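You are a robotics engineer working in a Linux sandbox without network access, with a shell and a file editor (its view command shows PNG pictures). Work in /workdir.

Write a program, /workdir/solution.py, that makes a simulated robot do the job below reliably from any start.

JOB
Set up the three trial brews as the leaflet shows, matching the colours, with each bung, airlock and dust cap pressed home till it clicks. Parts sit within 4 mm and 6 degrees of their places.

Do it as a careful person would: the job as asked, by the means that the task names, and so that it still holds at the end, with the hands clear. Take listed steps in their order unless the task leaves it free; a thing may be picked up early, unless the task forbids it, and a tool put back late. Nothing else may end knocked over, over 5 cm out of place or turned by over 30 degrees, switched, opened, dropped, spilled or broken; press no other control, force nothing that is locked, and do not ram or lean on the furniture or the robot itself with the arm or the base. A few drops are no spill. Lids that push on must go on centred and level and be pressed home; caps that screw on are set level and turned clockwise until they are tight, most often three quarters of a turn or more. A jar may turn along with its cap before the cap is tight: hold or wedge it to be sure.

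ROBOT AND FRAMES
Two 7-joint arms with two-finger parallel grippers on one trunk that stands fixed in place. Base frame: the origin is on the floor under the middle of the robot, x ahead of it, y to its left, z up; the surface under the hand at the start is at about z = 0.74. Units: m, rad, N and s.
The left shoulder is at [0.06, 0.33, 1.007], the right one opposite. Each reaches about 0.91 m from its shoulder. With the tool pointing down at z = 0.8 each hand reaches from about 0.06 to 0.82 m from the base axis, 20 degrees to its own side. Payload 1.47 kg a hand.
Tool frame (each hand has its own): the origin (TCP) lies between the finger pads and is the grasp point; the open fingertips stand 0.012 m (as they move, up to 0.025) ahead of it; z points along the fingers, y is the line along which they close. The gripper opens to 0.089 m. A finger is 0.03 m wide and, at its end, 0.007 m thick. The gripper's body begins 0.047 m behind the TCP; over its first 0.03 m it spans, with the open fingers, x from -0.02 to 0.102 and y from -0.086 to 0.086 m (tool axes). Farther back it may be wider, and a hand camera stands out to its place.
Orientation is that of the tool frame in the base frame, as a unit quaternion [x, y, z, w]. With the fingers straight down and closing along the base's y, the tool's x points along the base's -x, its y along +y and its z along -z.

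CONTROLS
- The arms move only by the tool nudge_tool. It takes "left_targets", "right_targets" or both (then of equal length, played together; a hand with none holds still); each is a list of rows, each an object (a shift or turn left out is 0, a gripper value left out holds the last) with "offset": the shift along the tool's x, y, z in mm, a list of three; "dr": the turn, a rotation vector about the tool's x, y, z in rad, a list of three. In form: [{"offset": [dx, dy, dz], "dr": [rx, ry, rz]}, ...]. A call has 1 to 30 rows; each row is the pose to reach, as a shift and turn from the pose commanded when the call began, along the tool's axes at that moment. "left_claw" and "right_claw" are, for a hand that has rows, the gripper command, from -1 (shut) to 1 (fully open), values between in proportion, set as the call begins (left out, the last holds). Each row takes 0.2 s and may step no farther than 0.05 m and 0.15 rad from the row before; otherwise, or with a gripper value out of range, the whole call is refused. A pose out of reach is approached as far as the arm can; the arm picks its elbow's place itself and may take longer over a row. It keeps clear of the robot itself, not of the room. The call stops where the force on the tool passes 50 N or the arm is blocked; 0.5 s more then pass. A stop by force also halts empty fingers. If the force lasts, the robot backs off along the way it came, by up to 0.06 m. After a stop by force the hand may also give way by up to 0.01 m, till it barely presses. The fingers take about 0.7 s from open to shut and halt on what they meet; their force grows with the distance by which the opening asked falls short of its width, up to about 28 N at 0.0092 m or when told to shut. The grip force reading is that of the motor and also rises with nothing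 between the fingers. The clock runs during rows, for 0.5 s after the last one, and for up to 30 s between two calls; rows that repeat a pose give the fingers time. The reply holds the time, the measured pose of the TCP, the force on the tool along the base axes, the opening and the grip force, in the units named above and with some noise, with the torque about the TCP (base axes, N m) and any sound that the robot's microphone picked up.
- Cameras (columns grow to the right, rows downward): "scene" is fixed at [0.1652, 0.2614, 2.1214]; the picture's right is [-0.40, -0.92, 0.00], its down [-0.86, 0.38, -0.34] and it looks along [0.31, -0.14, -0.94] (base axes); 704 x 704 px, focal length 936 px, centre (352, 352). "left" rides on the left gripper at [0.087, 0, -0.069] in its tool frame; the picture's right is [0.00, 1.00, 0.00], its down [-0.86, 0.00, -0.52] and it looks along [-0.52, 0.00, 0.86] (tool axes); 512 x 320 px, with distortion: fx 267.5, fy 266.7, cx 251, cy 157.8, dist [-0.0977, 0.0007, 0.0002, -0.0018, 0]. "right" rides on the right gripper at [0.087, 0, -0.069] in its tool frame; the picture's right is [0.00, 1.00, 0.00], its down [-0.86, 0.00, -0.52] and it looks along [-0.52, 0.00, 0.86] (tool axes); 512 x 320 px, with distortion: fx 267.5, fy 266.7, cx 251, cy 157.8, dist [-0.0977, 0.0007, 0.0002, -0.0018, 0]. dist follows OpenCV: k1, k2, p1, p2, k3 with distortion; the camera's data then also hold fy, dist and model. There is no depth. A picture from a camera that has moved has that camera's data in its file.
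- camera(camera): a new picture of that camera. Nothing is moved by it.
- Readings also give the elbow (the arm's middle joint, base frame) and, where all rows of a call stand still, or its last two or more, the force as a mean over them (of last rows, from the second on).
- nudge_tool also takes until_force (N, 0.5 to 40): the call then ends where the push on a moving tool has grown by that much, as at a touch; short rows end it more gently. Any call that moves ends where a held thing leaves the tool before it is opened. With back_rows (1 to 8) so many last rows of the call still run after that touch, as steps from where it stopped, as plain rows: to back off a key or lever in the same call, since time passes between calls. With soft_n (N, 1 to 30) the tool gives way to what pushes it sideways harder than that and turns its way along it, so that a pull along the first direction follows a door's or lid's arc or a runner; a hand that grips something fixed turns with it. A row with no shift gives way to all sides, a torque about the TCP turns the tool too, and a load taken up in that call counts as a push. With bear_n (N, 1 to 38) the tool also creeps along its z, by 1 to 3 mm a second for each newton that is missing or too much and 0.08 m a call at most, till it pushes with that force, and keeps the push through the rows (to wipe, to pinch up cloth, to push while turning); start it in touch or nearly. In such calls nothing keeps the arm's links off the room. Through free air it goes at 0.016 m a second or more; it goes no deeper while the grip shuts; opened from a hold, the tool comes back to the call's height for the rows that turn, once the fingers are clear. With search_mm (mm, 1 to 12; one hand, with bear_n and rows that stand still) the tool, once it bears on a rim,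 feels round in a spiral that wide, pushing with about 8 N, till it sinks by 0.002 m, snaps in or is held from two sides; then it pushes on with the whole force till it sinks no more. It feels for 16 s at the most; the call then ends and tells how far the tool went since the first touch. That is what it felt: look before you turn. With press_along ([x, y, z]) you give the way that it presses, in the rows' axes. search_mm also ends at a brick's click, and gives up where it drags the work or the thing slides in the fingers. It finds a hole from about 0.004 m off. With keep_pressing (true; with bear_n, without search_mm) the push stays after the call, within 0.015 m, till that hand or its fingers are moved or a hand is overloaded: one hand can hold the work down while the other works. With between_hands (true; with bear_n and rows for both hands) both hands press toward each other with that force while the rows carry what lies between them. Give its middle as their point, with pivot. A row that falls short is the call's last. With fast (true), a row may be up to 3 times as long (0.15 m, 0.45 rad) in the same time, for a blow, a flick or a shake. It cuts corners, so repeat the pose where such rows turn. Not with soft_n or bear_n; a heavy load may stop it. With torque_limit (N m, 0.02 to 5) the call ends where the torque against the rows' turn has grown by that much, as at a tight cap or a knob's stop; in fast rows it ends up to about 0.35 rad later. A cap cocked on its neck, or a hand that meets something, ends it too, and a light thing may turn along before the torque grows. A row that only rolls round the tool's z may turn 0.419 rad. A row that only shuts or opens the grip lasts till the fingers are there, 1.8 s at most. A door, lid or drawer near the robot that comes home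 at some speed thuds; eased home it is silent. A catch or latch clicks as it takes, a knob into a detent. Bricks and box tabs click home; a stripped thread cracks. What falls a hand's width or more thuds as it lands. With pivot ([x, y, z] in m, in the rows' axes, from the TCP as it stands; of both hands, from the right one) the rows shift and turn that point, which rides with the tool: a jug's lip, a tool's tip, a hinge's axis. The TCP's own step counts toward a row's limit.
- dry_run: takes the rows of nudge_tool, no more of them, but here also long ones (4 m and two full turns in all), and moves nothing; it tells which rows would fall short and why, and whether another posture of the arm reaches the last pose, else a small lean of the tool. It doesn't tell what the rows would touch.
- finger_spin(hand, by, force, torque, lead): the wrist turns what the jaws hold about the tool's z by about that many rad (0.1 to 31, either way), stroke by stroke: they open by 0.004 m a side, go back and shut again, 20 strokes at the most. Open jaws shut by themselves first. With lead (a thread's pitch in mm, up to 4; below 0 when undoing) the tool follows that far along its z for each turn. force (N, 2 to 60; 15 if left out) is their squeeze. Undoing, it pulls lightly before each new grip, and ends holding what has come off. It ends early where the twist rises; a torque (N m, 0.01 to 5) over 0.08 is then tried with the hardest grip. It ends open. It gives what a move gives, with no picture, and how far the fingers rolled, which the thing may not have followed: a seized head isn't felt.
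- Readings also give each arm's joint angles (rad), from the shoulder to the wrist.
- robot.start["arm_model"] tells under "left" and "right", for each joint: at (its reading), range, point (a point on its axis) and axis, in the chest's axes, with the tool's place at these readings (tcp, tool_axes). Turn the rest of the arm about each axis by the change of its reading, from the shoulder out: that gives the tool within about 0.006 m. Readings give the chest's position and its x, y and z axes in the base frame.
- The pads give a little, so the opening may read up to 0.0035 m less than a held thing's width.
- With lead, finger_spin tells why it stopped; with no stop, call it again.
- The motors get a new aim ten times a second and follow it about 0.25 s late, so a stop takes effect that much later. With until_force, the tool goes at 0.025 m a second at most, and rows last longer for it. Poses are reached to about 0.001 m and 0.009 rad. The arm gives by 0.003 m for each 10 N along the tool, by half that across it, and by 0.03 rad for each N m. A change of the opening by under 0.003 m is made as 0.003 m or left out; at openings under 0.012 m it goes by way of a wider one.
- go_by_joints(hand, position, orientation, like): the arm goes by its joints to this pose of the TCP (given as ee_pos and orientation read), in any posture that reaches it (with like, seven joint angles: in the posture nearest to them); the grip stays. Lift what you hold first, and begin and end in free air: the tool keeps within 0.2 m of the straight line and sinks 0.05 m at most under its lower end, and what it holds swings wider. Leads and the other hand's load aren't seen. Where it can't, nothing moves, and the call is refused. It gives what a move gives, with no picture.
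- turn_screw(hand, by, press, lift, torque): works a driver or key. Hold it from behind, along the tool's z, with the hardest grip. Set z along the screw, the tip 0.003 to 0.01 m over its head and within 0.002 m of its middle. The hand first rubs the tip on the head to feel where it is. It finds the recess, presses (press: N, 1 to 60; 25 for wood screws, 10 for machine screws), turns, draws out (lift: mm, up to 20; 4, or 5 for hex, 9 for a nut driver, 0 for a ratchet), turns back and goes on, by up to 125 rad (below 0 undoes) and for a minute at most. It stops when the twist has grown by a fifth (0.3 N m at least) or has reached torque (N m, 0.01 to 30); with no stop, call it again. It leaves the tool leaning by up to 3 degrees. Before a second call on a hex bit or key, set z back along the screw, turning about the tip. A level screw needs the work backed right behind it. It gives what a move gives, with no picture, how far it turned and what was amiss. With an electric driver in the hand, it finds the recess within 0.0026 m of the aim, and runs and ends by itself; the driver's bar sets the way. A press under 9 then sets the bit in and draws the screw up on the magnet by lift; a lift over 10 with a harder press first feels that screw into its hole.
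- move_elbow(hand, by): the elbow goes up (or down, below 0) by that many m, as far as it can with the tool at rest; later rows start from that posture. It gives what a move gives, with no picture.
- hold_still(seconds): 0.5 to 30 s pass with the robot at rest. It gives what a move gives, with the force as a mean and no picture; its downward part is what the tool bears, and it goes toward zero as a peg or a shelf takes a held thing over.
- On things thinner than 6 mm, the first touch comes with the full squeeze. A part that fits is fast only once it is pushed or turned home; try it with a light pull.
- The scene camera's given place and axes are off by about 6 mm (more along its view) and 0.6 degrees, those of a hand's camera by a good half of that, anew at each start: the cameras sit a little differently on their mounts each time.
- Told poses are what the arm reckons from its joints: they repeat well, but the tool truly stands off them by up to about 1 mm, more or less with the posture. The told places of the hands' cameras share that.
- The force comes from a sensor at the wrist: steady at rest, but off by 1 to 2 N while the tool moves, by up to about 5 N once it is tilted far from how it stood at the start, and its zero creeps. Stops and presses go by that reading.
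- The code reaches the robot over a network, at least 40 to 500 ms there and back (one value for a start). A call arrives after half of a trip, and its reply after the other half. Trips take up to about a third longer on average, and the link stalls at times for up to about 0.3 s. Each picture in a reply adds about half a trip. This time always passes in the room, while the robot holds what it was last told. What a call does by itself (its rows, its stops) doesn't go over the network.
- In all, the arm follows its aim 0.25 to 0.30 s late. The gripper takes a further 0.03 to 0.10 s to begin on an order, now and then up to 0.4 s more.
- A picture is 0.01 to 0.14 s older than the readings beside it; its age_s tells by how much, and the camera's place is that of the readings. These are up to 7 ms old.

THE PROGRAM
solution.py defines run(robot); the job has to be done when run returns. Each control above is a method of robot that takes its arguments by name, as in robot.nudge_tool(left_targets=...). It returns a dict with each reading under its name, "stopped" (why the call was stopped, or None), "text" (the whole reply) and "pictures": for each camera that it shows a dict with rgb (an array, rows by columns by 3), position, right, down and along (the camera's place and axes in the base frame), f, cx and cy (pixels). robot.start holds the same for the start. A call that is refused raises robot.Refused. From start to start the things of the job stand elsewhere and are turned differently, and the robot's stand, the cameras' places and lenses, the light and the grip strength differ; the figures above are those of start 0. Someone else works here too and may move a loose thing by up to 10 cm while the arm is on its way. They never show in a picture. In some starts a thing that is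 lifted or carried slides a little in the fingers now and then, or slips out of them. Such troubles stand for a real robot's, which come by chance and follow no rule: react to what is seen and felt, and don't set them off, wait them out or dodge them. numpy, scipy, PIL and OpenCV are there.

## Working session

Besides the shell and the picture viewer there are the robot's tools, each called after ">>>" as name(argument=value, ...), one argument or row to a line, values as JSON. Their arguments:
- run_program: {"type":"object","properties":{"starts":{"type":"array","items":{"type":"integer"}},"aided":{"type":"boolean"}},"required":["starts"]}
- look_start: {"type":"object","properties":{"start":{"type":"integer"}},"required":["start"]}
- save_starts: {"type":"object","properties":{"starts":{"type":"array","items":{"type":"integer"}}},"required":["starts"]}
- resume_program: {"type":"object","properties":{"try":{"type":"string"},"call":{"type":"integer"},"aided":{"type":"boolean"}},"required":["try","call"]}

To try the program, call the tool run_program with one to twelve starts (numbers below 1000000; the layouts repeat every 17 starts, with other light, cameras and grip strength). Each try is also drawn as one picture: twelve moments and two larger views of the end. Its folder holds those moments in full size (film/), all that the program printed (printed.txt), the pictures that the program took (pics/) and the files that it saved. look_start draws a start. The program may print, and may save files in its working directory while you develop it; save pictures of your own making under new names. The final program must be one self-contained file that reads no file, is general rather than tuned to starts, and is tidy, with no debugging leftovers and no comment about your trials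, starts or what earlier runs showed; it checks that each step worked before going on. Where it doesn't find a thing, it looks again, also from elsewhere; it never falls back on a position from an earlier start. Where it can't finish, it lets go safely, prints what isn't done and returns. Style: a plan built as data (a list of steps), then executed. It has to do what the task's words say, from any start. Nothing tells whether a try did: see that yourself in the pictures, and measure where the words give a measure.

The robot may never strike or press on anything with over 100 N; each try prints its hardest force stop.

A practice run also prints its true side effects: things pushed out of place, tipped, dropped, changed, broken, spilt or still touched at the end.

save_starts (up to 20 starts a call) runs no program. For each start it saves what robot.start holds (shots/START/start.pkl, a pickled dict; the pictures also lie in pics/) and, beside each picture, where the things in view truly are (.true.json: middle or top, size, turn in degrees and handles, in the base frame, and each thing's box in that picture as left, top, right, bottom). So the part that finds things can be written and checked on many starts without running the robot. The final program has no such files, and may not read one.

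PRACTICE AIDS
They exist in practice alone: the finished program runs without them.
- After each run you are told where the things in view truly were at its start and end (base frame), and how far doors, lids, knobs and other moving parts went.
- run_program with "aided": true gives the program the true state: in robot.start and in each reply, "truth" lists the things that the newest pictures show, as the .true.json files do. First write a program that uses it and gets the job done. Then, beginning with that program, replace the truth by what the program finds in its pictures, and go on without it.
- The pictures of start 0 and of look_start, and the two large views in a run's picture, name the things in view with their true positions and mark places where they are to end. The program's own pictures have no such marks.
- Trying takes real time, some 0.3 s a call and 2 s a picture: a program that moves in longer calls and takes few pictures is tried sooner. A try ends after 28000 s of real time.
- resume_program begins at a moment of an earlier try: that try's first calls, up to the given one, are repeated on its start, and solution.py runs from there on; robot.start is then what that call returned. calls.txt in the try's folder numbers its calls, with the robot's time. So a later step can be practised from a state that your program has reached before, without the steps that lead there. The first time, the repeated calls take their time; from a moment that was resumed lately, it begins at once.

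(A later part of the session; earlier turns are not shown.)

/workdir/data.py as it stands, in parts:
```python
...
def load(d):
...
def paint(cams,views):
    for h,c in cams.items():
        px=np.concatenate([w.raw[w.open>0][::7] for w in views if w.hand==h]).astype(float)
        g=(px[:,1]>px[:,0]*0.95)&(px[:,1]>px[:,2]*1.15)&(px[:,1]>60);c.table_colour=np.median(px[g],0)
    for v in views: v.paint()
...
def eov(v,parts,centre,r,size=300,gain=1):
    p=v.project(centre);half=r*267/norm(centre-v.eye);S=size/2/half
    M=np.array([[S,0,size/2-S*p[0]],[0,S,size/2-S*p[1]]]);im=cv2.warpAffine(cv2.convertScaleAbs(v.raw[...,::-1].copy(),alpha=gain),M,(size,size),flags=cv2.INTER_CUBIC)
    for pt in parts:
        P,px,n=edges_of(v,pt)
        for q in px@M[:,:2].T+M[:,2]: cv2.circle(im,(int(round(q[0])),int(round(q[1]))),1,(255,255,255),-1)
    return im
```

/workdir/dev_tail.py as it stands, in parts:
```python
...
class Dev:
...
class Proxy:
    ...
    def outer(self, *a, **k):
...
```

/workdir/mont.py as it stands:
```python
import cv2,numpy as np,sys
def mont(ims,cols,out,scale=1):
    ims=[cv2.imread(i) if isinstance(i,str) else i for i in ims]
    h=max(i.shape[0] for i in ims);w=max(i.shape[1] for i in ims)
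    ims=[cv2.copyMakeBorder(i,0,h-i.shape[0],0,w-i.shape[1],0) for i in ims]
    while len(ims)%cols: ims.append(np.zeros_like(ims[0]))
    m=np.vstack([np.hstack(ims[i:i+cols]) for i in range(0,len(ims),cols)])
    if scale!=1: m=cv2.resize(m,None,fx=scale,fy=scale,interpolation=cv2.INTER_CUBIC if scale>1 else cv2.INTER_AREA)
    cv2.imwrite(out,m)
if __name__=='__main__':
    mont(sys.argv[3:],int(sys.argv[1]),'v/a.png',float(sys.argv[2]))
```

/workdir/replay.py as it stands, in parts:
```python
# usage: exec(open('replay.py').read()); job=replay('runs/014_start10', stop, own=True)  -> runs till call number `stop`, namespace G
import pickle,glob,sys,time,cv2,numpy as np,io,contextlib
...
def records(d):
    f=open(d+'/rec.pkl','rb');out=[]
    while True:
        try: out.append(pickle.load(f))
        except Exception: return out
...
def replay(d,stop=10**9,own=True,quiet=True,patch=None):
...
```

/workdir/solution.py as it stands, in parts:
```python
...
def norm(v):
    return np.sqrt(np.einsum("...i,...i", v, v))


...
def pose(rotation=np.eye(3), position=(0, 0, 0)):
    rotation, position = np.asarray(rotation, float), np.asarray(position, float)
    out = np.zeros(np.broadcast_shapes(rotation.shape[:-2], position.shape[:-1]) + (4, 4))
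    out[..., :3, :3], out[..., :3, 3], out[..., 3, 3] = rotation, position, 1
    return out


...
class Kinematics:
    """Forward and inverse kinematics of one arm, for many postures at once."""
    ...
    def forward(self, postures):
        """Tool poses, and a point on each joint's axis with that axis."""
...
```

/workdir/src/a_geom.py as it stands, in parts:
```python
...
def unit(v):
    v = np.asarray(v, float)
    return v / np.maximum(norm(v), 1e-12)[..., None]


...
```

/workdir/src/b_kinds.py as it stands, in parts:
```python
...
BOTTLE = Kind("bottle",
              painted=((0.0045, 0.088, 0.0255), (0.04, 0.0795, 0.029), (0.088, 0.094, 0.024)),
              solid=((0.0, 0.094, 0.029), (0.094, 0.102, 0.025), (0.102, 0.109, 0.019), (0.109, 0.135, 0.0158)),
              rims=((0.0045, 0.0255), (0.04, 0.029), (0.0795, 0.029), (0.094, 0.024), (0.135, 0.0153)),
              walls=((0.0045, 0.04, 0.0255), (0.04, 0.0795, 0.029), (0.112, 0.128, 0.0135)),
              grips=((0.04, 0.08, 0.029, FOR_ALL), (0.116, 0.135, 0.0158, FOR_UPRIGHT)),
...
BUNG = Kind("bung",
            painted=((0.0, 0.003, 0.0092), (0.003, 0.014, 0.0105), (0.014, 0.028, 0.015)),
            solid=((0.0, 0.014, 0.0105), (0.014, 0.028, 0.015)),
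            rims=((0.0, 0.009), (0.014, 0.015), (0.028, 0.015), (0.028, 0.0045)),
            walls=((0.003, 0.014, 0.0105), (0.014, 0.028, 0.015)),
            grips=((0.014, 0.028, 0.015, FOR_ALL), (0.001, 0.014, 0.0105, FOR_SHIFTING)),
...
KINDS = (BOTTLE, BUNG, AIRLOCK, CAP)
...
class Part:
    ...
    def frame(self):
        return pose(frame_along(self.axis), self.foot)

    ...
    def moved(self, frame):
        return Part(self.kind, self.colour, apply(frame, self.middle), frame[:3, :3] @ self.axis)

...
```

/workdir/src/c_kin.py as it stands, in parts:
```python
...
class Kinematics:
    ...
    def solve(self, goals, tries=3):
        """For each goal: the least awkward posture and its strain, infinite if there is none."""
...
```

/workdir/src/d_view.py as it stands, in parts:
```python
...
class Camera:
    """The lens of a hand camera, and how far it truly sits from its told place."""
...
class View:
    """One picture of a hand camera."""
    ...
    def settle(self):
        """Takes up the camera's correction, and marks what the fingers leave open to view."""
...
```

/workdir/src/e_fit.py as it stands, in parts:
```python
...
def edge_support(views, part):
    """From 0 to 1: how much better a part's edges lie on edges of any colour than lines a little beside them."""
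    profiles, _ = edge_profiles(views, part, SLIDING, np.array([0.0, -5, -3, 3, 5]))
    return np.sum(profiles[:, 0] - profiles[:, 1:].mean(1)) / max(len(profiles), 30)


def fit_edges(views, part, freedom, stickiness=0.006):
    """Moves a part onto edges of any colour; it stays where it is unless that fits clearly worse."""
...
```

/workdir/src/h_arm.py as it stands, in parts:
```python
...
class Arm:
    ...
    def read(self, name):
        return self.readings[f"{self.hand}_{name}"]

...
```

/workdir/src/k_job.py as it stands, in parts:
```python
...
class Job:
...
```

```bash
cd /workdir && grep -n "" runs/015_start10/log.txt | sed -n '42,95p' | cut -c1-210
```

```text
42: 169   293  = take gap 0.0255
43: 172   296  = look_past blue bung at [0.524, -0.201, 0.924] lean 2.1 az 109 | ERR [-3.9, 4.6, -5.0] tilt 1 in hand [-5.3, 1.2, 32.3] [-0.032 -0.005 -0.999]
44: 176   300  = look_past blue bung at [0.607, -0.049, 0.921] lean 2.0 az -162 | ERR [-6.1, 0.3, -4.3] tilt 0 in hand [-5.1, 0.4, 32.3] [-0.035  0.007 -0.999]
45: 176   300  = fit_brew blue bottle at [0.617, -0.158, 0.822] lean 0.2 az -172 | ERR [-1.8, 1.1, 0.5] tilt 0 cred 1.17
46: 176   300  = aim foot [617.0, -157.9, 875.0] axis [-0.003 -0.     1.   ]
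47: 176   300  = replan r fam(0.014, 0, 1) c0.3(h0.2) lean2 az179 op46
48: 180   305  = look_past blue bung at [0.618, -0.156, 0.964] lean 0.4 az -132 | ERR [-5.5, 1.0, -4.4] tilt 2 in hand [-5.1, 0.4, 32.4] [-0.038  0.007 -0.999]
49: 180   305  = fit_brew blue bottle at [0.617, -0.158, 0.822] lean 0.2 az -168 | ERR [-1.7, 1.0, 0.5] tilt 0 cred 1.04
50: 180   305  = aim foot [617.2, -158.1, 875.0] axis [-0.003 -0.001  1.   ]
51: 180   305  enter [623.3, -158.7, 921.2]
52: 191   320  = enter off [-1.5, -0.0, 5.7] F [-0.9, -0.1, 0.7]
53: 193   328  !  snap
54: 193   328  = push at [626.7, -158.1, 914.8] clicked True
55: 196   333 press blue bung
56: 196   333 place red bung
57: 210   349  = find red bung at [0.541, -0.51, 0.764] lean 0.0 az 0 | ERR [-1.5, 1.1, 0.0] tilt 0 cred 1.73
58: 210   349  = choose 0.6 r fam(0.014, 0, 1) c0.4(h0.2) lean0 az0 op46 | r fam(0.014, 0, 1) c0.4(h0.2) lean0 az0 op46
59: 219   366  = take gap 0.0253
60: 224   372  = look_past red bung at [0.511, -0.069, 0.937] lean 18.3 az -57 | ERR [-4.5, 6.5, -1.8] tilt 20 in hand [-5.1, 1.3, 32.7] [-0.027 -0.013 -1.   ]
61: 229   377  = look_past red bung at [0.474, 0.074, 0.919] lean 1.3 az 167 | ERR [-6.1, -0.6, -5.5] tilt 1 in hand [-5.4, 0.3, 33.3] [-0.02  -0.001 -1.   ]
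62: 229   377  = fit_brew red bottle at [0.487, -0.034, 0.822] lean 0.2 az -20 | ERR [-1.8, 0.9, 0.5] tilt 0 cred 1.08
63: 229   377  = aim foot [487.4, -34.2, 875.0] axis [ 0.003 -0.001  1.   ]
64: 229   377  = replan r fam(0.014, 0, 1) c0.3(h0.2) lean1 az164 op46
65: 233   382  = look_past red bung at [0.487, -0.035, 0.964] lean 0.9 az -24 | ERR [-6.8, 1.2, -5.2] tilt 1 in hand [-5.7, 0.4, 32.8] [-0.006 -0.001 -1.   ]
66: 233   382  = fit_brew red bottle at [0.487, -0.034, 0.822] lean 0.2 az -29 | ERR [-1.8, 0.7, 0.5] tilt 0 cred 0.94
67: 233   382  = aim foot [487.3, -34.3, 875.0] axis [ 0.003 -0.002  1.   ]
68: 233   382  enter [493.3, -35.3, 921.8]
69: 237   388  = enter off [0.7, 0.1, 8.6] F [-0.3, -0.4, 0.5]
70: 239   396  = push at [499.8, -31.6, 924.4] clicked False
71: 240   398  !  thud
72: 242   400 press red bung
73: 251   410  = fit_brew red bottle at [0.487, -0.035, 0.821] lean 0.3 az -14 | ERR [-1.7, 1.1, 0.5] tilt 0 cred 0.76
74: 257   426  = push at [491.7, -32.4, 915.0] clicked False
75: 259   429  ! stopped in row 2 (right hand): the held thing left the tool; the commanded pose is now the measured one 
76: 259   429  TROUBLE in press : the hand was stopped (stopped in row 2 (right hand): the held thing left the tool; the commanded pose is now the measured one)
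77: 259   429 recover 
78: 259   429 place yellow bung
79: 272   445  = find yellow bung at [0.57, -0.366, 0.764] lean 0.0 az 0 | ERR [-1.0, 0.6, 0.0] tilt 0 cred 1.54
80: 272   445  = choose 0.5 r fam(0.014, 0, 1) c0.4(h0.2) lean0 az0 op46 | r fam(0.014, 0, 1) c0.4(h0.2) lean0 az0 op46
81: 281   462  = take gap 0.0248
82: 285   466  = look_past yellow bung at [0.543, -0.198, 0.923] lean 1.5 az -174 | ERR [-77.1, -38.7, 34.5] tilt 0 in hand [-3.4, -0.2, 32.5] [-0.026  0.003 -1.   ]
83: 289   471  = look_past yellow bung at [0.463, -0.11, 0.955] lean 18.3 az 89 | ERR [-156.5, 49.1, 66.0] tilt 0 in hand [-2.8, -0.4, 33.3] [-0.026  0.004 -1.   ]
84: 289   471  = fit_brew yellow bottle at [0.553, -0.097, 0.822] lean 0.0 az 148 | ERR [-0.8, 0.0, 0.5] tilt 0 cred 1.25
85: 289   471  = aim foot [553.1, -96.9, 875.0] axis [-0.001  0.     1.   ]
86: 289   471  = replan r fam(0.014, 0, 1) c0.3(h0.2) lean2 az-103 op46
87: 293   475  = look_past yellow bung at [0.553, -0.097, 0.963] lean 0.2 az 144 | ERR [-67.2, 62.1, 74.5] tilt 0 in hand [-3.0, -0.4, 33.5] [-0.023  0.004 -1.   ]
88: 293   475  = fit_brew yellow bottle at [0.553, -0.097, 0.822] lean 0.0 az 174 | ERR [-0.7, 0.0, 0.5] tilt 0 cred 1.17
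89: 293   475  = aim foot [553.3, -97.0, 875.0] axis [-0.001  0.     1.   ]
90: 293   475  enter [555.1, -93.7, 922.4]
91: 295   479  = enter off [0.1, -0.2, 8.6] F [0.0, 0.1, -0.2]
92: 297   487  = push at [560.1, -92.2, 916.2] clicked False
93: 298   489  !  thud
94: 300   491 press yellow bung
95: 308   501  TROUBLE in press : the holder is not where it was
```

```bash
cd /workdir && cat > t2.py <<'E'
exec(open('replay.py').read())
H=[]
def patch():
    inner=Job.look_past
    def lp(s,arm):
        prior=arm.held;v=inner(s,arm)
        if prior: H.append((Dev.n,v,prior.moved(v.tool),arm.held.moved(v.tool),list(Dev.fresh)))
        return v
    Job.look_past=lp
job=replay('runs/015_start9',patch=patch)
ims=[]
for n,v,p,f,tr in H:
    if p.kind!=BOTTLE: ims.append((n,eov(v,[p],p.middle,0.035,250,1.3),eov(v,[],p.middle,0.035,250,1.3),eov(v,[f],p.middle,0.035,250,1.3)))
sel=[i for i in ims if i[0] in (184,219,265,311,461,469)]
mont([i[k] for k in (1,2,3) for i in sel],len(sel),'v/a.png')
print([(n,str(p)) for n,v,p,f,tr in H])
pickle.dump([(n,v.raw,v.tool,v.told,v.gap,v.camera.error,v.camera.table_colour,(KINDS.index(p.kind),p.colour,p.middle,p.axis),tr) for n,v,p,f,tr in H],open('v/inhand9.pkl','wb'))
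E
python3 t2.py
```

```text
[(61, 'red bottle'), (65, 'red bottle'), (69, 'red bottle'), (97, 'yellow bottle'), (101, 'yellow bottle'), (105, 'yellow bottle'), (149, 'blue bottle'), (152, 'blue bottle'), (156, 'blue bottle'), (184, 'red bung'), (188, 'red bung'), (192, 'red bung'), (219, 'yellow bung'), (223, 'yellow bung'), (226, 'yellow bung'), (265, 'blue bung'), (269, 'blue bung'), (272, 'blue bung'), (311, 'blue airlock'), (314, 'blue airlock'), (318, 'blue airlock'), (345, 'red airlock'), (373, 'red airlock'), (377, 'red airlock'), (381, 'red airlock'), (420, 'yellow airlock'), (426, 'yellow airlock'), (431, 'yellow airlock'), (461, 'red dust cap'), (465, 'red dust cap'), (469, 'red dust cap'), (499, 'yellow dust cap'), (503, 'yellow dust cap'), (506, 'yellow dust cap'), (535, 'blue dust cap'), (539, 'blue dust cap'), (542, 'blue dust cap')]
```

View /workdir/v/a.png

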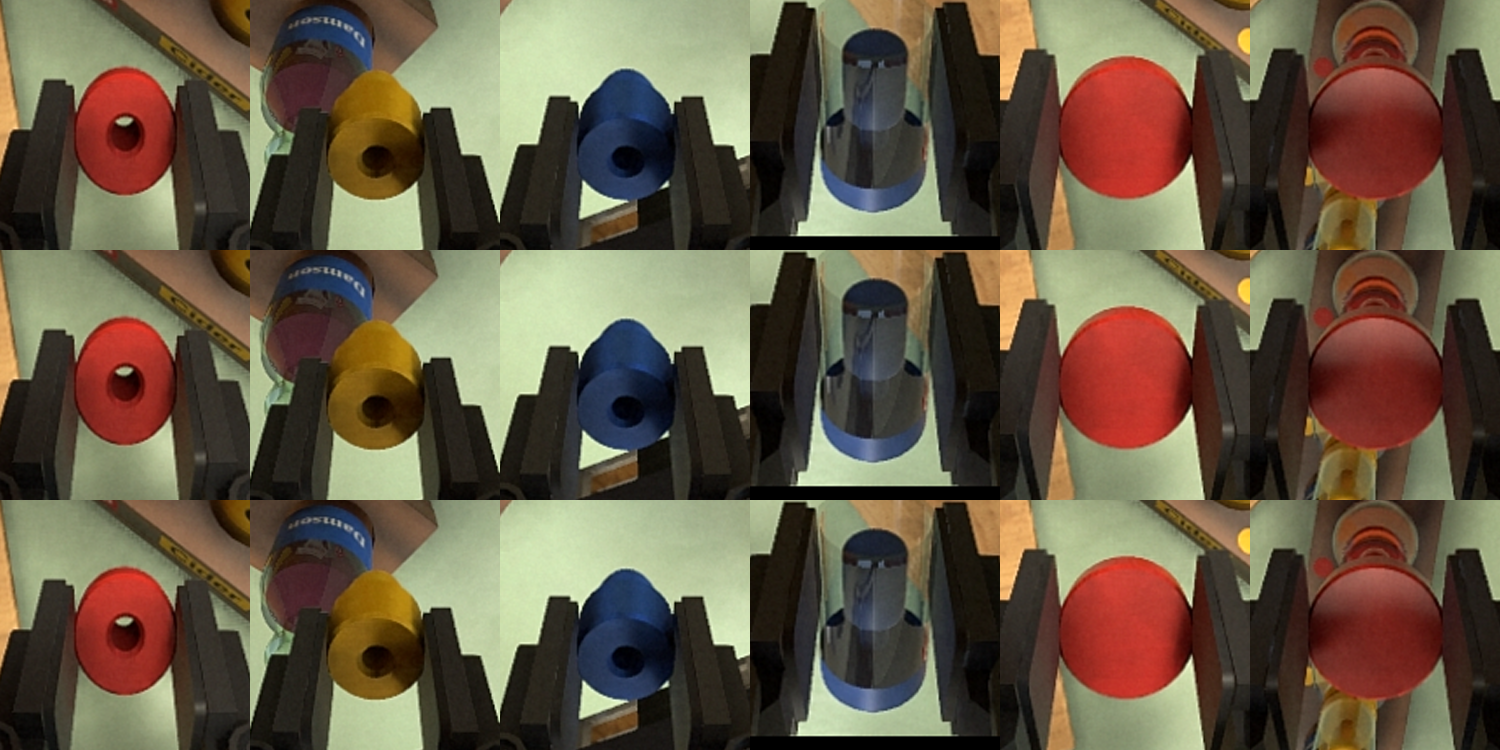

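```bash
cd /workdir && cat runs/015_start4/log.txt | cut -c1-210 | head -36; grep -n "" runs/015_start5/log.txt | sed -n '36,85p' | grep -v "= aim\|replan" | cut -c1-200
```

```text
   0     0 survey 
  36    58 = survey missing [] cam [[0.4, -2.2, 0.4, -0.2, -0.9, 7.6], [-3.4, 5.9, -3.7, 4.2, -6.0, 0.9]]
  36    58 place red bottle
  45   100  = find red bottle at [0.594, 0.579, 0.768] lean 90.0 az 91 | ERR [1.4, 0.2, -0.5] tilt 90 cred 1.15
  45   100  = choose 1.6 l fam(0.04, 75, 1) c0.6(h0.3) lean15 az-89 op74 | l fam(0.04, 75, 1) c1.3(h0.3) lean75 az75 op74
  54   115  = take gap 0.0572
  54   115  TROUBLE in place : there is no way to look at the red dot
  54   115 recover 
  54   115  set_aside 
  54   115   = replan l fam() c0.4(h0.0) lean15 az90 op75
  60   127 place yellow bottle
  69   137  = find yellow bottle at [0.555, 0.302, 0.818] lean 0.0 az 0 | ERR [0.9, -0.7, 0.5] tilt 0 cred 1.44
  69   137  = choose 0.3 l fam(0.116, 0, 1) c0.1(h0.0) lean0 az0 op48 | l fam(0.116, 0, 1) c0.2(h0.0) lean0 az0 op48
  77   151  = take gap 0.0308
  78   153  ! stopped (left hand): the held thing left the tool; the commanded pose is now the measured one 
  78   153  TROUBLE in travel : the yellow bottle slipped out of the fingers
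  78   153 recover 
  78   153 place blue bottle
  87   164  = find blue bottle at [0.617, 0.404, 0.818] lean 0.0 az 0 | ERR [1.0, -0.2, 0.5] tilt 0 cred 1.25
  87   164  = choose 0.4 l fam(0.116, 15, 1) c0.2(h0.0) lean15 az-30 op48 | l fam(0.116, 15, 1) c0.2(h0.0) lean15 az-60 op48
  95   180  = take gap 0.0308
  98   182  = look_past blue bottle at [0.68, 0.139, 0.886] lean 0.1 az -76 | ERR [0.5, -0.8, 0.8] tilt 0 in hand [-16.1, -0.1, 67.5] [ 0.262  0.001 -0.965]
 102   186  = look_past blue bottle at [0.507, -0.029, 0.902] lean 0.6 az 130 | ERR [0.3, -1.2, 0.9] tilt 1 in hand [-15.1, 0.6, 67.5] [ 0.254 -0.004 -0.967]
 102   186  = aim foot [610.5, 43.2, 754.0] axis [0. 0. 1.]
 102   186  = replan l fam(0.116, 15, 1) c0.1(h0.0) lean15 az-15 op48
 106   190  = look_past blue bottle at [0.61, 0.043, 0.896] lean 0.3 az 116 | ERR [1.2, -1.0, 1.1] tilt 0 in hand [-15.4, 0.6, 67.8] [ 0.251 -0.005 -0.968]
 106   190  = aim foot [610.5, 43.2, 754.0] axis [0. 0. 1.]
 106   190  enter [608.6, 44.1, 891.0]
 108   194  = enter off [0.3, 0.8, 0.9] F [0.3, 1.0, -2.7]
 110   196 place red bottle
 119   205  = find red bottle at [0.4, 0.263, 0.769] lean 89.6 az -91 | ERR [1.4, -0.5, -0.0] tilt 90 cred 1.35
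 119   205  = choose 1.1 l fam(0.04, 60, 1) c0.6(h0.3) lean30 az89 op74 | l fam(0.04, 60, 1) c0.8(h0.3) lean60 az0 op74
 127   219  = take gap 0.0537
 127   219  TROUBLE in place : there is no way to look at the red dot
 127   219 recover 
 127   219  set_aside 
37: 154   230  enter [595.5, -11.4, 890.4]
38: 156   234  = enter off [0.4, -0.5, 1.4] F [-0.3, -0.2, -2.0]
39: 158   237 place red bung
40: 168   249  = find red bung at [0.475, -0.487, 0.764] lean 0.0 az 0 | ERR [1.7, 0.4, 0.0] tilt 0 cred 1.38
41: 168   249  = choose 0.5 r fam(0.014, 0, 1) c0.3(h0.2) lean0 az0 op46 | r fam(0.014, 0, 1) c0.4(h0.2) lean0 az0 op46
42: 176   262  = take gap 0.0248
43: 179   266  = look_past red bung at [0.58, -0.274, 0.923] lean 2.8 az 126 | ERR [-3.6, 2.6, -3.6] tilt 0 in hand [-4.2, 0.1, 32.1] [-0.043 -0.016 -0.999]
44: 183   270  = look_past red bung at [0.58, -0.102, 0.944] lean 1.6 az 154 | ERR [-4.8, -0.5, -4.0] tilt 0 in hand [-4.7, 1.2, 32.6] [-0.025 -0.01  -1.   ]
45: 183   270  = fit_brew red bottle at [0.64, -0.188, 0.822] lean 0.2 az 154 | ERR [0.9, 1.3, 0.5] tilt 0 cred 0.83
48: 186   273  = look_past red bung at [0.639, -0.188, 0.964] lean 0.1 az 119 | ERR [-4.6, -0.5, -4.4] tilt 1 in hand [-4.5, 1.1, 33.0] [-0.026 -0.01  -1.   ]
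49: 186   273  = fit_brew red bottle at [0.64, -0.188, 0.822] lean 0.1 az -115 | ERR [0.7, 1.1, 0.5] tilt 0 cred 0.81
51: 186   273  enter [645.0, -188.0, 921.9]
52: 233   324  = enter off [-3.7, -0.0, 5.6] F [-0.1, -0.4, 0.8]
53: 234   328  !  snap
54: 234   328  = push at [644.3, -187.9, 917.1] clicked True
55: 237   331 press red bung
56: 237   331 place yellow bung
57: 247   342  = find yellow bung at [0.47, -0.312, 0.764] lean 0.0 az 0 | ERR [2.0, 0.6, 0.0] tilt 0 cred 1.45
58: 247   342  = choose 0.4 r fam(0.014, 0, 1) c0.3(h0.2) lean0 az0 op46 | r fam(0.014, 0, 1) c0.4(h0.2) lean0 az0 op46
59: 255   354  = take gap 0.0248
60: 258   358  = look_past yellow bung at [0.56, -0.185, 0.924] lean 2.0 az 153 | ERR [-3.8, 3.0, -4.1] tilt 0 in hand [-5.5, 0.5, 32.1] [-0.036 -0.002 -0.999]
61: 261   361  = look_past yellow bung at [0.559, 0.021, 0.97] lean 1.0 az 180 | ERR [-3.3, -4.2, -4.3] tilt 0 in hand [-6.2, 1.9, 33.1] [-0.017 -0.003 -1.   ]
62: 261   361  = fit_brew yellow bottle at [0.618, -0.1, 0.822] lean 1.4 az 84 | ERR [1.0, 0.3, 1.2] tilt 0 cred 1.13
65: 264   363  = look_past yellow bung at [0.618, -0.097, 0.965] lean 1.2 az 91 | ERR [-4.3, -3.3, -4.3] tilt 2 in hand [-6.1, 1.9, 33.0] [-0.018 -0.003 -1.   ]
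66: 264   363  = fit_brew yellow bottle at [0.619, -0.1, 0.822] lean 0.3 az 179 | ERR [1.9, -0.5, 0.6] tilt 0 cred 1.03
68: 264   363  enter [624.0, -96.5, 922.0]
69: 309   410  = enter off [-1.3, 4.5, 8.9] F [0.8, -0.2, 0.6]
70: 311   417  = push at [626.8, -90.3, 915.8] clicked False
71: 314   421 press yellow bung
72: 321   428  = fit_brew yellow bottle at [0.619, -0.1, 0.822] lean 0.2 az 160 | ERR [1.5, -0.4, 0.5] tilt 0 cred 0.89
73: 326   443  = push at [623.2, -96.2, 942.2] clicked False
74: 328   445  ! stopped in row 2 (right hand): the held thing left the tool; the commanded pose is now the measured one 
75: 328   445  TROUBLE in press : the hand was stopped (stopped in row 2 (right hand): the held thing left the tool; the commanded pose is now the measured one)
76: 328   445 recover 
77: 328   445 place blue bung
78: 338   455  = find blue bung at [0.516, -0.378, 0.764] lean 0.0 az 0 | ERR [1.5, -0.2, 0.0] tilt 0 cred 1.39
79: 338   455  = choose 0.4 r fam(0.014, 0, 1) c0.3(h0.2) lean0 az0 op46 | r fam(0.014, 0, 1) c0.4(h0.2) lean0 az0 op46
80: 346   468  = take gap 0.0248
81: 349   471  = look_past blue bung at [0.491, -0.024, 0.92] lean 1.9 az 96 | ERR [2.1, -4.8, -3.3] tilt 0 in hand [-5.5, 1.5, 33.2] [ 0.033 -0.006 -0.999]
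82: 353   475  = look_past blue bung at [0.611, -0.141, 0.973] lean 1.2 az 178 | ERR [-4.1, -0.3, -3.6] tilt 0 in hand [-5.0, 1.1, 33.4] [-0.018  0.001 -1.   ]
83: 353   475  = fit_brew blue bottle at [0.6, -0.012, 0.823] lean 0.4 az -92 | ERR [1.2, 1.2, 1.9] tilt 0 cred 1.08
```

```bash
cd /workdir && python3 - <<'E'
import pickle
f=open('runs/015_start4/rec.pkl','rb');R=[]
while True:
    try:R.append(pickle.load(f))
    except Exception:break
for i in (78,len(R)-1): print(R[i][0],[l for l in R[i][2]['text'].split('\n') if not l.startswith(('right','chest'))],'\n')
E
grep -n "" runs/015_start4/calls.log | sed -n '/^[0-9]*:7[0-9] /p' | cut -c1-220;  sed -n '/^12[0-9] /p' runs/015_start4/calls.log | cut -c1-220; sed -n '/^23[3-9] /p;/^24[0-2] /p;/^25[3-9] /p' runs/015_start10/calls.log | cut -c1-250
```

```text
go_by_joints ['clock: 152.6', 'left_ee_pos: [0.5421, 0.1961, 0.9609]', 'left_orientation: [0.967, 0.256, -0.002, 0.002]', 'left_force: [-0.9, -3.6, -1.3]', 'left_ft_torque: [0.36, -0.11, -0.01]', 'left_finger_gap: 0.0', 'left_grip_force: 22.7', 'left_joint angles: [0.157, 0.108, 0.115, 1.93, -0.007, 1.105, 0.792]', 'left_elbow: [0.1422, 0.3111, 1.293]', 'head pan, tilt: [0.127, 0.906]', 'stopped (left hand): the held thing left the tool; the commanded pose is now the measured one'] 

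go_by_joints ['clock: 219.4', 'left_ee_pos: [0.4003, 0.268, 0.8546]', 'left_orientation: [-0.681, 0.685, 0.182, 0.183]', 'left_force: [-0.4, 0.5, 0.2]', 'left_ft_torque: [-0.08, -0.05, -0.04]', 'left_finger_gap: 0.0', 'left_grip_force: 22.6', 'left_joint angles: [0.332, -0.061, 0.113, 2.484, -0.545, 1.03, -0.771]', 'left_elbow: [0.09, 0.3131, 1.3031]', 'head pan, tilt: [0.127, 0.906]', 'stopped (left hand): the held thing left the tool; the commanded pose is now the measured one'] 

36:70 141.8 go_by_joints left   {} -> [0.5552, 0.3024, 0.9605] F[-0.3, -0.1, -0.6] M[0.03, -0.04, -0.02] gap 0.0748  
37:71 142.8 nudge_tool left 1 [0, 0, 0] {'left_claw': 0.06966292134831464} -> [0.5554, 0.3025, 0.9606] F[0.0, 0.0, -0.3] M[0.0, -0.01, -0.01] gap 0.0475  
38:74 145.1 nudge_tool left 1 [-0.5, -0.2, -0.2] {} -> [0.5544, 0.3022, 0.9605] F[-0.1, 0.0, -0.3] M[0.0, -0.02, -0.01] gap 0.0475  
39:75 148.7 nudge_tool left 4 [0.2, 0.6, 74.6] {'until_force': 8} -> [0.5551, 0.3022, 0.886] F[0.1, -0.3, 0.1] M[0.05, 0.0, -0.01] gap 0.0475  
40:76 149.7 nudge_tool left 1 [0, 0, 0] {'left_claw': -1.0} -> [0.555, 0.3022, 0.8867] F[-0.2, 1.4, 0.2] M[0.11, 0.06, -0.01] gap 0.0308  
41:77 151.2 nudge_tool left 4 [-0.3, -0.0, -75.0] {} -> [0.5549, 0.3022, 0.9606] F[0.1, -0.1, -4.6] M[0.01, 0.01, -0.02] gap 0.0308  
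42:78 152.6 go_by_joints left   {} -> [0.5421, 0.1961, 0.9609] F[-0.9, -3.6, -1.3] M[0.36, -0.11, -0.01] gap 0.0 stopped (left hand): the held thing left the tool; the commanded pose is now the measured one 
43:79 154.9 go_by_joints left   {} -> [0.5196, 0.4527, 0.9507] F[0.2, 0.1, -0.1] M[-0.01, 0.02, -0.01] gap 0.0  
120 208.6 go_by_joints left   {} -> [0.4006, 0.2662, 0.8532] F[0.0, 0.1, 0.0] M[0.0, 0.0, -0.02] gap 0.0473  
121 209.7 nudge_tool left 1 [0, 0, 0] {'left_claw': 0.662921348314607} -> [0.4003, 0.2675, 0.8532] F[-0.1, 0.2, 0.1] M[-0.02, -0.01, -0.02] gap 0.0744  
124 212.0 nudge_tool left 1 [0.2, -0.0, -0.5] {} -> [0.4004, 0.2661, 0.8531] F[-0.4, 0.2, 0.0] M[-0.02, -0.06, -0.04] gap 0.0744  
125 215.6 nudge_tool left 4 [35.9, 0.1, 65.3] {'until_force': 8} -> [0.4001, 0.2683, 0.7787] F[-0.5, -0.2, 0.1] M[0.02, -0.07, -0.03] gap 0.0744  
126 217.2 nudge_tool left 1 [0, 0, 0] {'left_claw': -1.0} -> [0.4003, 0.268, 0.7797] F[-0.4, 0.3, 1.5] M[0.25, 0.0, -0.04] gap 0.0572  
127 218.6 nudge_tool left 4 [-37.4, 0.2, -65.0] {} -> [0.4002, 0.2671, 0.8557] F[0.0, 0.0, -0.2] M[0.02, 0.0, 0.0] gap 0.0537  
128 219.4 go_by_joints left   {} -> [0.4003, 0.268, 0.8546] F[-0.4, 0.5, 0.2] M[-0.08, -0.05, -0.04] gap 0.0 stopped (left hand): the held thing left the tool; the commanded pose is now the measured one 
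234 384.4 nudge_tool right 3 [0.8, -0.3, 55.7] {} -> [0.4928, -0.0348, 0.942] F[-0.3, 0.3, 0.0] M[-0.05, -0.04, 0.01] gap 0.0304  
235 385.4 nudge_tool right 1 [0.6, 0.4, 1.2] {} -> [0.4936, -0.036, 0.9409] F[0.1, 0.0, -0.2] M[-0.01, 0.02, 0.01] gap 0.0304  
236 386.3 nudge_tool right 1 [-0.4, -0.6, 0.1] {} -> [0.4927, -0.035, 0.9408] F[0.1, -0.1, -0.1] M[0.01, 0.01, 0.01] gap 0.0304  
237 388.1 nudge_tool right 6 [0.7, 0.2, 22.0] {'until_force': 6} -> [0.494, -0.0352, 0.9304] F[-0.3, -0.4, 0.5] M[0.06, -0.05, 0.01] gap 0.0304 stopped in row 5 (right hand): the force on the tool changed by as much as was asked; the commanded pose n
238 392.1 nudge_tool right 16 [0, 0, 0] {'bear_n': 22} -> [0.4969, -0.0335, 0.9297] F[-3.3, -3.5, 21.9] M[-0.19, 0.0, 0.02] gap 0.0304  
239 396.1 nudge_tool right 16 [0, 0, 0] {'bear_n': 38} -> [0.4998, -0.0316, 0.9244] F[-4.2, -3.2, 37.3] M[-0.21, 0.06, 0.0] gap 0.0297  
240 397.9 nudge_tool right 1 [0, 0, 0] {'right_claw': 0.03370786516853941} -> [0.5005, -0.031, 0.9245] F[0.1, 0.0, 0.1] M[-0.01, 0.01, 0.01] gap 0.0455  thud
241 399.1 nudge_tool right 2 [1.0, -1.7, -75.0] {} -> [0.4949, -0.0338, 0.9714] F[-0.3, 0.1, -0.3] M[-0.03, -0.04, 0.01] gap 0.0455  
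242 400.0 nudge_tool right 1 [4.6, -3.9, -28.1] {} -> [0.5009, -0.031, 0.9993] F[0.0, -0.3, -0.1] M[0.03, -0.01, 0.01] gap 0.0455  
253 412.8 go_by_joints right   {} -> [0.4875, -0.0348, 1.0058] F[-0.1, -0.1, 0.0] M[0.01, -0.03, 0.01] gap 0.0455  
254 413.9 nudge_tool right 1 [0, 0, 0] {'right_claw': -0.5056179775280899} -> [0.4873, -0.0347, 1.006] F[0.2, 0.2, 0.2] M[-0.03, 0.02, 0.02] gap 0.0216  
255 418.0 nudge_tool right 5 [0.6, 0.3, 83.0] {'until_force': 6} -> [0.488, -0.0346, 0.9225] F[0.3, 0.0, -0.1] M[0.02, 0.05, 0.01] gap 0.0216  
256 421.9 nudge_tool right 16 [0, 0, 0] {'bear_n': 22} -> [0.4902, -0.0332, 0.9149] F[-5.1, -3.3, 21.4] M[-0.39, 0.28, -0.01] gap 0.0223  
257 426.4 nudge_tool right 16 [0, 0, 0] {'bear_n': 38} -> [0.4917, -0.0324, 0.915] F[-8.3, -6.5, 37.6] M[-0.63, 0.41, 0.09] gap 0.0237  
258 428.1 nudge_tool right 1 [0, 0, 0] {'right_claw': -0.5056179775280899} -> [0.4912, -0.0319, 0.9149] F[-8.5, -6.7, 37.6] M[-0.81, 0.44, 0.08] gap 0.0239  
259 429.0 nudge_tool right 2 [0.6, 0.3, -75.0] {} -> [0.4885, -0.0348, 0.9282] F[0.3, -0.1, 0.2] M[0.03, 0.04, 0.0] gap 0.0216 stopped in row 2 (right hand): the held thing left the tool; the commanded pose is now the measured one 
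```

View /workdir/runs/015_start4/film.png

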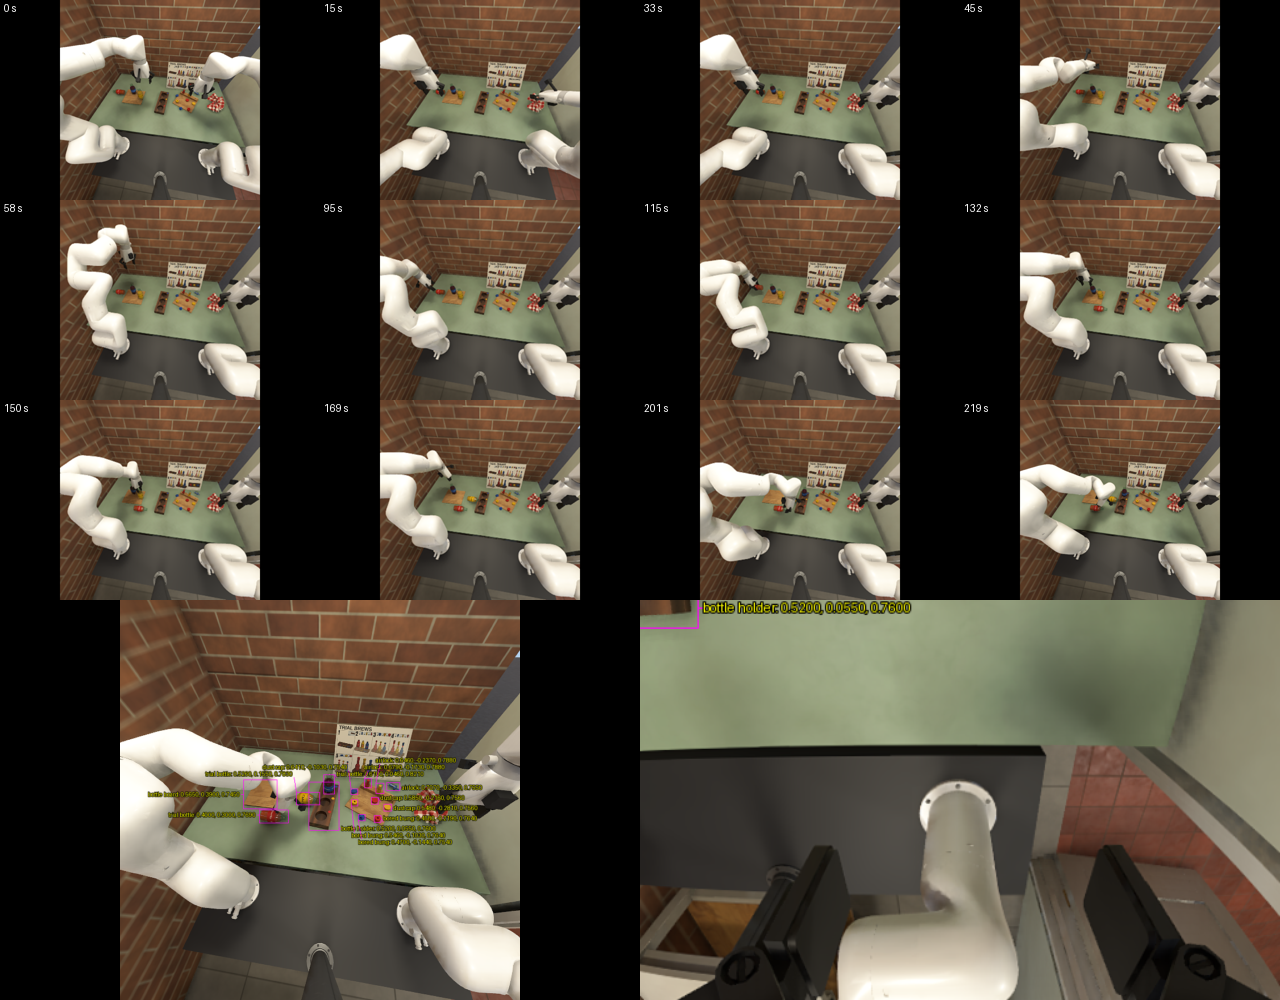

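```bash
cd /workdir && awk '{print $1,$2,$3,$4}' runs/015_start10/calls.log > /tmp/a; grep -o "gap [0-9.]*" runs/015_start10/calls.log > /tmp/b;  grep -o -- "-> \[[^]]*\]" runs/015_start10/calls.log > /tmp/c; paste /tmp/a /tmp/c /tmp/b | sed -n '/^16[5-9] /p;/^1[78][0-9] /p;/^21[6-9] /p;/^2[23][0-9] /p' | head -40; cat > t2.py <<'E'
exec(open('data.py').read())
H=pickle.load(open('v/inhand9.pkl','rb'))
for n,raw,tool,told,gap,err,tc,p,tr in H: print(n,KINDS[p[0]].name,gap,end='; ')
E
python3 t2.py
```

```text
166 285.6 nudge_tool right	-> [0.5615, -0.438, 0.8661]	gap 0.0471
167 289.4 nudge_tool right	-> [0.5606, -0.4373, 0.7908]	gap 0.0471
168 291.1 nudge_tool right	-> [0.5603, -0.4375, 0.7916]	gap 0.0255
169 292.7 nudge_tool right	-> [0.5601, -0.4374, 0.8659]	gap 0.0255
170 294.6 go_by_joints right	-> [0.5275, -0.2047, 0.9566]	gap 0.0255
173 297.9 go_by_joints right	-> [0.5911, -0.0875, 1.0037]	gap 0.0255
174 299.1 go_by_joints right	-> [0.6123, -0.0482, 0.9525]	gap 0.0255
177 301.8 go_by_joints left	-> [0.2795, 0.3296, 1.1267]	gap 0.0476
178 303.8 go_by_joints right	-> [0.6237, -0.1565, 0.9955]	gap 0.0255
181 307.7 nudge_tool right	-> [0.6226, -0.1604, 0.9401]	gap 0.0304
182 308.6 nudge_tool right	-> [0.624, -0.1588, 0.9413]	gap 0.0308
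183 309.6 nudge_tool right	-> [0.6232, -0.1582, 0.9401]	gap 0.0308
184 311.4 nudge_tool right	-> [0.6236, -0.1587, 0.9307]	gap 0.0308
185 312.4 nudge_tool right	-> [0.6236, -0.159, 0.9367]	gap 0.0308
186 313.3 nudge_tool right	-> [0.6246, -0.1579, 0.9405]	gap 0.0308
187 314.3 nudge_tool right	-> [0.6253, -0.159, 0.9398]	gap 0.0308
188 316.1 nudge_tool right	-> [0.6263, -0.1591, 0.9306]	gap 0.0308
189 317.1 nudge_tool right	-> [0.6255, -0.1591, 0.9363]	gap 0.0308
216 358.9 nudge_tool right	-> [0.5414, -0.51, 0.8654]	gap 0.046
217 362.6 nudge_tool right	-> [0.5416, -0.5097, 0.7913]	gap 0.046
218 364.0 nudge_tool right	-> [0.5415, -0.5099, 0.7918]	gap 0.0253
219 365.5 nudge_tool right	-> [0.5411, -0.5098, 0.8664]	gap 0.0253
220 366.8 go_by_joints left	-> [0.2795, 0.3296, 1.1269]	gap 0.0476
221 369.1 go_by_joints right	-> [0.5253, -0.1898, 0.9916]	gap 0.0253
222 370.3 go_by_joints right	-> [0.5192, -0.0819, 0.9649]	gap 0.0253
225 372.9 go_by_joints left	-> [0.2793, 0.33, 1.1269]	gap 0.0476
226 374.9 go_by_joints right	-> [0.4993, -0.0045, 1.0094]	gap 0.0253
227 376.1 go_by_joints right	-> [0.4794, 0.0746, 0.9519]	gap 0.0253
230 378.9 go_by_joints left	-> [0.2796, 0.3294, 1.127]	gap 0.0476
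231 380.3 go_by_joints right	-> [0.4941, -0.0366, 0.9976]	gap 0.0253
234 384.4 nudge_tool right	-> [0.4928, -0.0348, 0.942]	gap 0.0304
235 385.4 nudge_tool right	-> [0.4936, -0.036, 0.9409]	gap 0.0304
236 386.3 nudge_tool right	-> [0.4927, -0.035, 0.9408]	gap 0.0304
237 388.1 nudge_tool right	-> [0.494, -0.0352, 0.9304]	gap 0.0304
238 392.1 nudge_tool right	-> [0.4969, -0.0335, 0.9297]	gap 0.0304
239 396.1 nudge_tool right	-> [0.4998, -0.0316, 0.9244]	gap 0.0297
61 bottle 0.0312; 65 bottle 0.0312; 69 bottle 0.0312; 97 bottle 0.0315; 101 bottle 0.0315; 105 bottle 0.0315; 149 bottle 0.0308; 152 bottle 0.0308; 156 bottle 0.0308; 184 bung 0.026; 188 bung 0.026; 192 bung 0.026; 219 bung 0.0256; 223 bung 0.0256; 226 bung 0.0256; 265 bung 0.0253; 269 bung 0.0253; 272 bung 0.0253; 311 airlock 0.0289; 314 airlock 0.0289; 318 airlock 0.0289; 345 airlock 0.072; 373 airlock 0.03; 377 airlock 0.03; 381 airlock 0.03; 420 airlock 0.03; 426 airlock 0.03; 431 airlock 0.03; 461 dust cap 0.0352; 465 dust cap 0.0352; 469 dust cap 0.0352; 499 dust cap 0.0355; 503 dust cap 0.0355; 506 dust cap 0.0355; 535 dust cap 0.0352; 539 dust cap 0.0352; 542 dust cap 0.0352; 
```

```bash
cd /workdir && cat > t2.py <<'E'
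exec(open('replay.py').read())
exec(open('solution.py').read())
R=records('runs/015_start9');st=R[0][2]
K=Kinematics(st['arm_model']['right'],pose(np.array(st['chest axes']).T,st['chest position']))
print(np.array(st['arm_model']['right']['range']))
q=None
for n,k,r in R:
    if isinstance(r,str):
        g=np.array(k['like']);T,P,A=K.forward(np.linspace(q,g,11));pl=T[:,:3,3]
        print(q,g,'\n   stray',norm(pl-np.linspace(pl[0],pl[-1],11)).max().round(3),'sink',(pl[[0,-1],2].min()-pl[:,2].min()).round(3),pl[0],pl[-1],'z',T[-1,:3,2],'wrist',P[-1,5],'elbow',P[-1,3])
    elif 'right_joint angles' in r:
        q=np.array(r['right_joint angles'])
        if n=='go_by_joints' and k['hand']=='right' and np.abs(q-k['like']).max()>0.15: print('diff',q,np.array(k['like']))
E
python3 t2.py
```

```text
[[-3.054  3.054]
 [-2.025  2.059]
 [-3.054  3.054]
 [-0.052  3.159]
 [-3.054  3.054]
 [-1.658  3.107]
 [-3.054  3.054]]
diff [ 0.15   0.026  0.18   2.046 -0.005  1.066  0.857] [ 0.323  0.026  0.007  2.041 -0.     1.074  0.854]
[0.216 0.476 0.005 1.283 0.346 1.314 1.716] [ 0.595  0.508  0.013  1.213 -0.223  1.139 -2.472] 
   stray 0.012 sink 0.001 [ 0.656 -0.12   1.027] [0.644 0.023 1.051] z [ 0.342  0.    -0.94 ] wrist [ 0.504 -0.025  1.263] elbow [ 0.216 -0.224  1.237]
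[0.211 0.504 0.005 1.1   0.335 1.463 1.765] [ 0.562  0.405 -0.003  1.466 -0.341  1.125 -1.932] 
   stray 0.014 sink 0.0 [ 0.656 -0.12   1.077] [ 0.626 -0.05   1.006] z [ 0.296 -0.171 -0.94 ] wrist [ 0.495 -0.057  1.228] elbow [ 0.199 -0.243  1.256]
[0.211 0.504 0.005 1.1   0.335 1.463 1.765] [ 0.666  0.684 -0.016  0.929 -0.336  1.575 -1.434] 
   stray 0.014 sink 0.0 [ 0.656 -0.12   1.077] [ 0.615 -0.008  1.028] z [ 0.171 -0.296 -0.94 ] wrist [0.512 0.02  1.264] elbow [ 0.238 -0.191  1.201]
[0.211 0.504 0.005 1.1   0.335 1.463 1.765] [ 0.436  0.642  0.009  1.074 -0.006  1.425 -1.65 ] 
   stray 0.003 sink 0.0 [ 0.656 -0.12   1.077] [ 0.642 -0.055  0.99 ] z [ 0.  0. -1.] wrist [ 0.574 -0.088  1.237] elbow [ 0.257 -0.238  1.21 ]
[0.211 0.504 0.005 1.1   0.335 1.463 1.765] [ 0.665  0.434  0.004  1.432 -0.255  1.012 -2.365] 
   stray 0.017 sink 0.0 [ 0.656 -0.12   1.077] [0.604 0.046 1.012] z [ 0.342  0.    -0.94 ] wrist [ 0.469 -0.007  1.225] elbow [ 0.194 -0.224  1.251]
[0.211 0.504 0.005 1.1   0.335 1.463 1.765] [ 0.613  0.698 -0.02   0.832 -0.336  1.635 -1.514] 
   stray 0.014 sink 0.005 [ 0.656 -0.12   1.077] [ 0.633 -0.039  1.056] z [ 0.171 -0.296 -0.94 ] wrist [ 0.527 -0.007  1.289] elbow [ 0.248 -0.199  1.198]
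```

```bash
cd /workdir && cat > t2.py <<'E'
exec(open('replay.py').read())
out=[]
for d in ('runs/015_start9','runs/015_start10','runs/015_start5'):
    H=[];P={}
    def patch():
        inner=Job.look_past;tk=Job.take
        def take(s,part,views,reach):
            tk(s,part,views,reach);P['p']=reach.arm.held
        def lp(s,arm):
            v=inner(s,arm)
            if arm.held:
                p=P['p'];w=copy.copy(v);w.settle();out.append((d,Dev.n,v.raw,v.tool,v.told,v.gap,v.camera.error,v.camera.table_colour,v.camera.focal,v.camera.middle,v.camera.dist,(KINDS.index(p.kind),p.colour,p.middle,p.axis),list(Dev.fresh)))
            return v
        Job.look_past=lp;Job.take=take
    job=replay(d,patch=patch)
pickle.dump(out,open('v/inhand.pkl','wb'));print(len(out))
E
python3 t2.py
cat > inhand.py <<'E'
exec(open('data.py').read())
def load_inhand(fn='v/inhand.pkl'):
    cams={}
    for d,n,raw,tool,told,gap,err,tc,f,m,dist,p,tr in pickle.load(open(fn,'rb')):
        pic=dict(rgb=raw,f=f[0],fy=f[1],cx=m[0],cy=m[1],dist=dist,right=told[:3,0],down=told[:3,1],along=told[:3,2],position=told[:3,3])
        key=(d,tuple(err))
        if key not in cams: cams[key]=Camera(pic,tool)
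        c=cams[key];c.error=err;c.table_colour=tc;v=View(c,pic,tool,gap);v.paint();v.name=f'{d[-7:]}.{n}';v.truth=tr
        yield v,Part(KINDS[p[0]],p[1],p[2],p[3])
E
cat > t3.py <<'E'
exec(open('inhand.py').read())
def squashed(view,middle,S):
    view=copy.copy(view);view.eye=middle+np.linalg.solve(S,view.eye-middle);view.frame=pose(S.T@view.frame[:3,:3],view.eye);return view
ims=[]
for v,h in load_inhand():
    if h.kind!=BUNG: continue
    p=h.moved(v.tool);y=v.tool[:3,1];x=np.cross(y,p.axis);s=unit(p.middle-v.eye);perp=unit(np.cross(y,s))
    res=[]
    for sy in (0.8,0.83,0.86,0.89):
        for sx in (0.96,1,1.04,1.08):
            S=np.eye(3)+(sy-1)*np.outer(y,y)+(sx-1)*np.outer(x,x);w=squashed(v,p.middle,S)
            f=fit_edges([w],p,np.array([np.r_[0.001*perp,0,0,0],np.r_[0.001*y,0,0,0]]));res.append((edge_support([w],f),sy,sx,w,f))
    b=max(res,key=lambda r:r[0]);print(v.name,p.colour,v.gap,np.round(b[:3],2),(1000*(b[4].middle-p.middle)@np.array([perp,y]).T).round(1))
    if len(ims)<12 and len(ims)<=len(H:=ims)*1: ims.append(eov(b[3],[b[4]],p.middle,0.028,250,1.3))
mont(ims[::2],6,'v/a.png')
E
python3 t3.py
```

```text
73
_start9.184 red 0.026 [0.47 0.86 1.  ] [ 1.3 -0.1]
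_start9.188 red 0.026 [0.46 0.83 1.  ] [ 1.7 -0.4]
_start9.192 red 0.026 [0.32 0.8  1.08] [ 2.3 -0.4]
_start9.219 yellow 0.0256 [0.38 0.8  1.  ] [0.9 0.1]
_start9.223 yellow 0.0256 [0.45 0.8  0.96] [1.3 0.1]
_start9.226 yellow 0.0256 [0.37 0.8  0.96] [ 1.  -0.2]
_start9.265 blue 0.0253 [0.42 0.86 0.96] [0.4 0.6]
_start9.269 blue 0.0253 [0.42 0.83 0.96] [ 1.2 -0.3]
_start9.272 blue 0.0253 [0.45 0.83 0.96] [0.7 0. ]
start10.172 blue 0.0255 [0.33 0.83 0.96] [-0.5  1.5]
start10.176 blue 0.0255 [0.42 0.83 0.96] [-0.4  0.2]
start10.180 blue 0.0255 [0.45 0.8  0.96] [-0.2  0.1]
start10.224 red 0.0253 [0.33 0.83 0.96] [-0.4  1.4]
start10.229 red 0.0253 [0.34 0.8  0.96] [-0.1 -0. ]
start10.233 red 0.0253 [0.39 0.8  1.  ] [-0.7  0.4]
start10.285 yellow 0.0248 [0.44 0.8  0.96] [ 0.2 -0.1]
start10.289 yellow 0.0248 [0.38 0.8  1.04] [ 1.5 -1. ]
start10.293 yellow 0.0248 [0.45 0.8  0.96] [ 1.1 -0.7]
_start5.179 red 0.0248 [0.42 0.8  0.96] [0.5 0.2]
_start5.183 red 0.0248 [0.47 0.83 0.96] [0.7 1.1]
_start5.186 red 0.0248 [0.47 0.8  0.96] [1.1 0.7]
_start5.258 yellow 0.0248 [0.41 0.8  0.96] [-0.6  0.4]
_start5.261 yellow 0.0248 [0.41 0.8  0.96] [-0.2  2. ]
_start5.264 yellow 0.0248 [0.43 0.8  0.96] [-0.2  1.6]
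_start5.349 blue 0.0248 [0.38 0.8  0.96] [-0.5  2.2]
_start5.353 blue 0.0248 [0.5  0.8  0.96] [0.4 1. ]
_start5.356 blue 0.0248 [0.45 0.83 0.96] [0.3 0.6]
```

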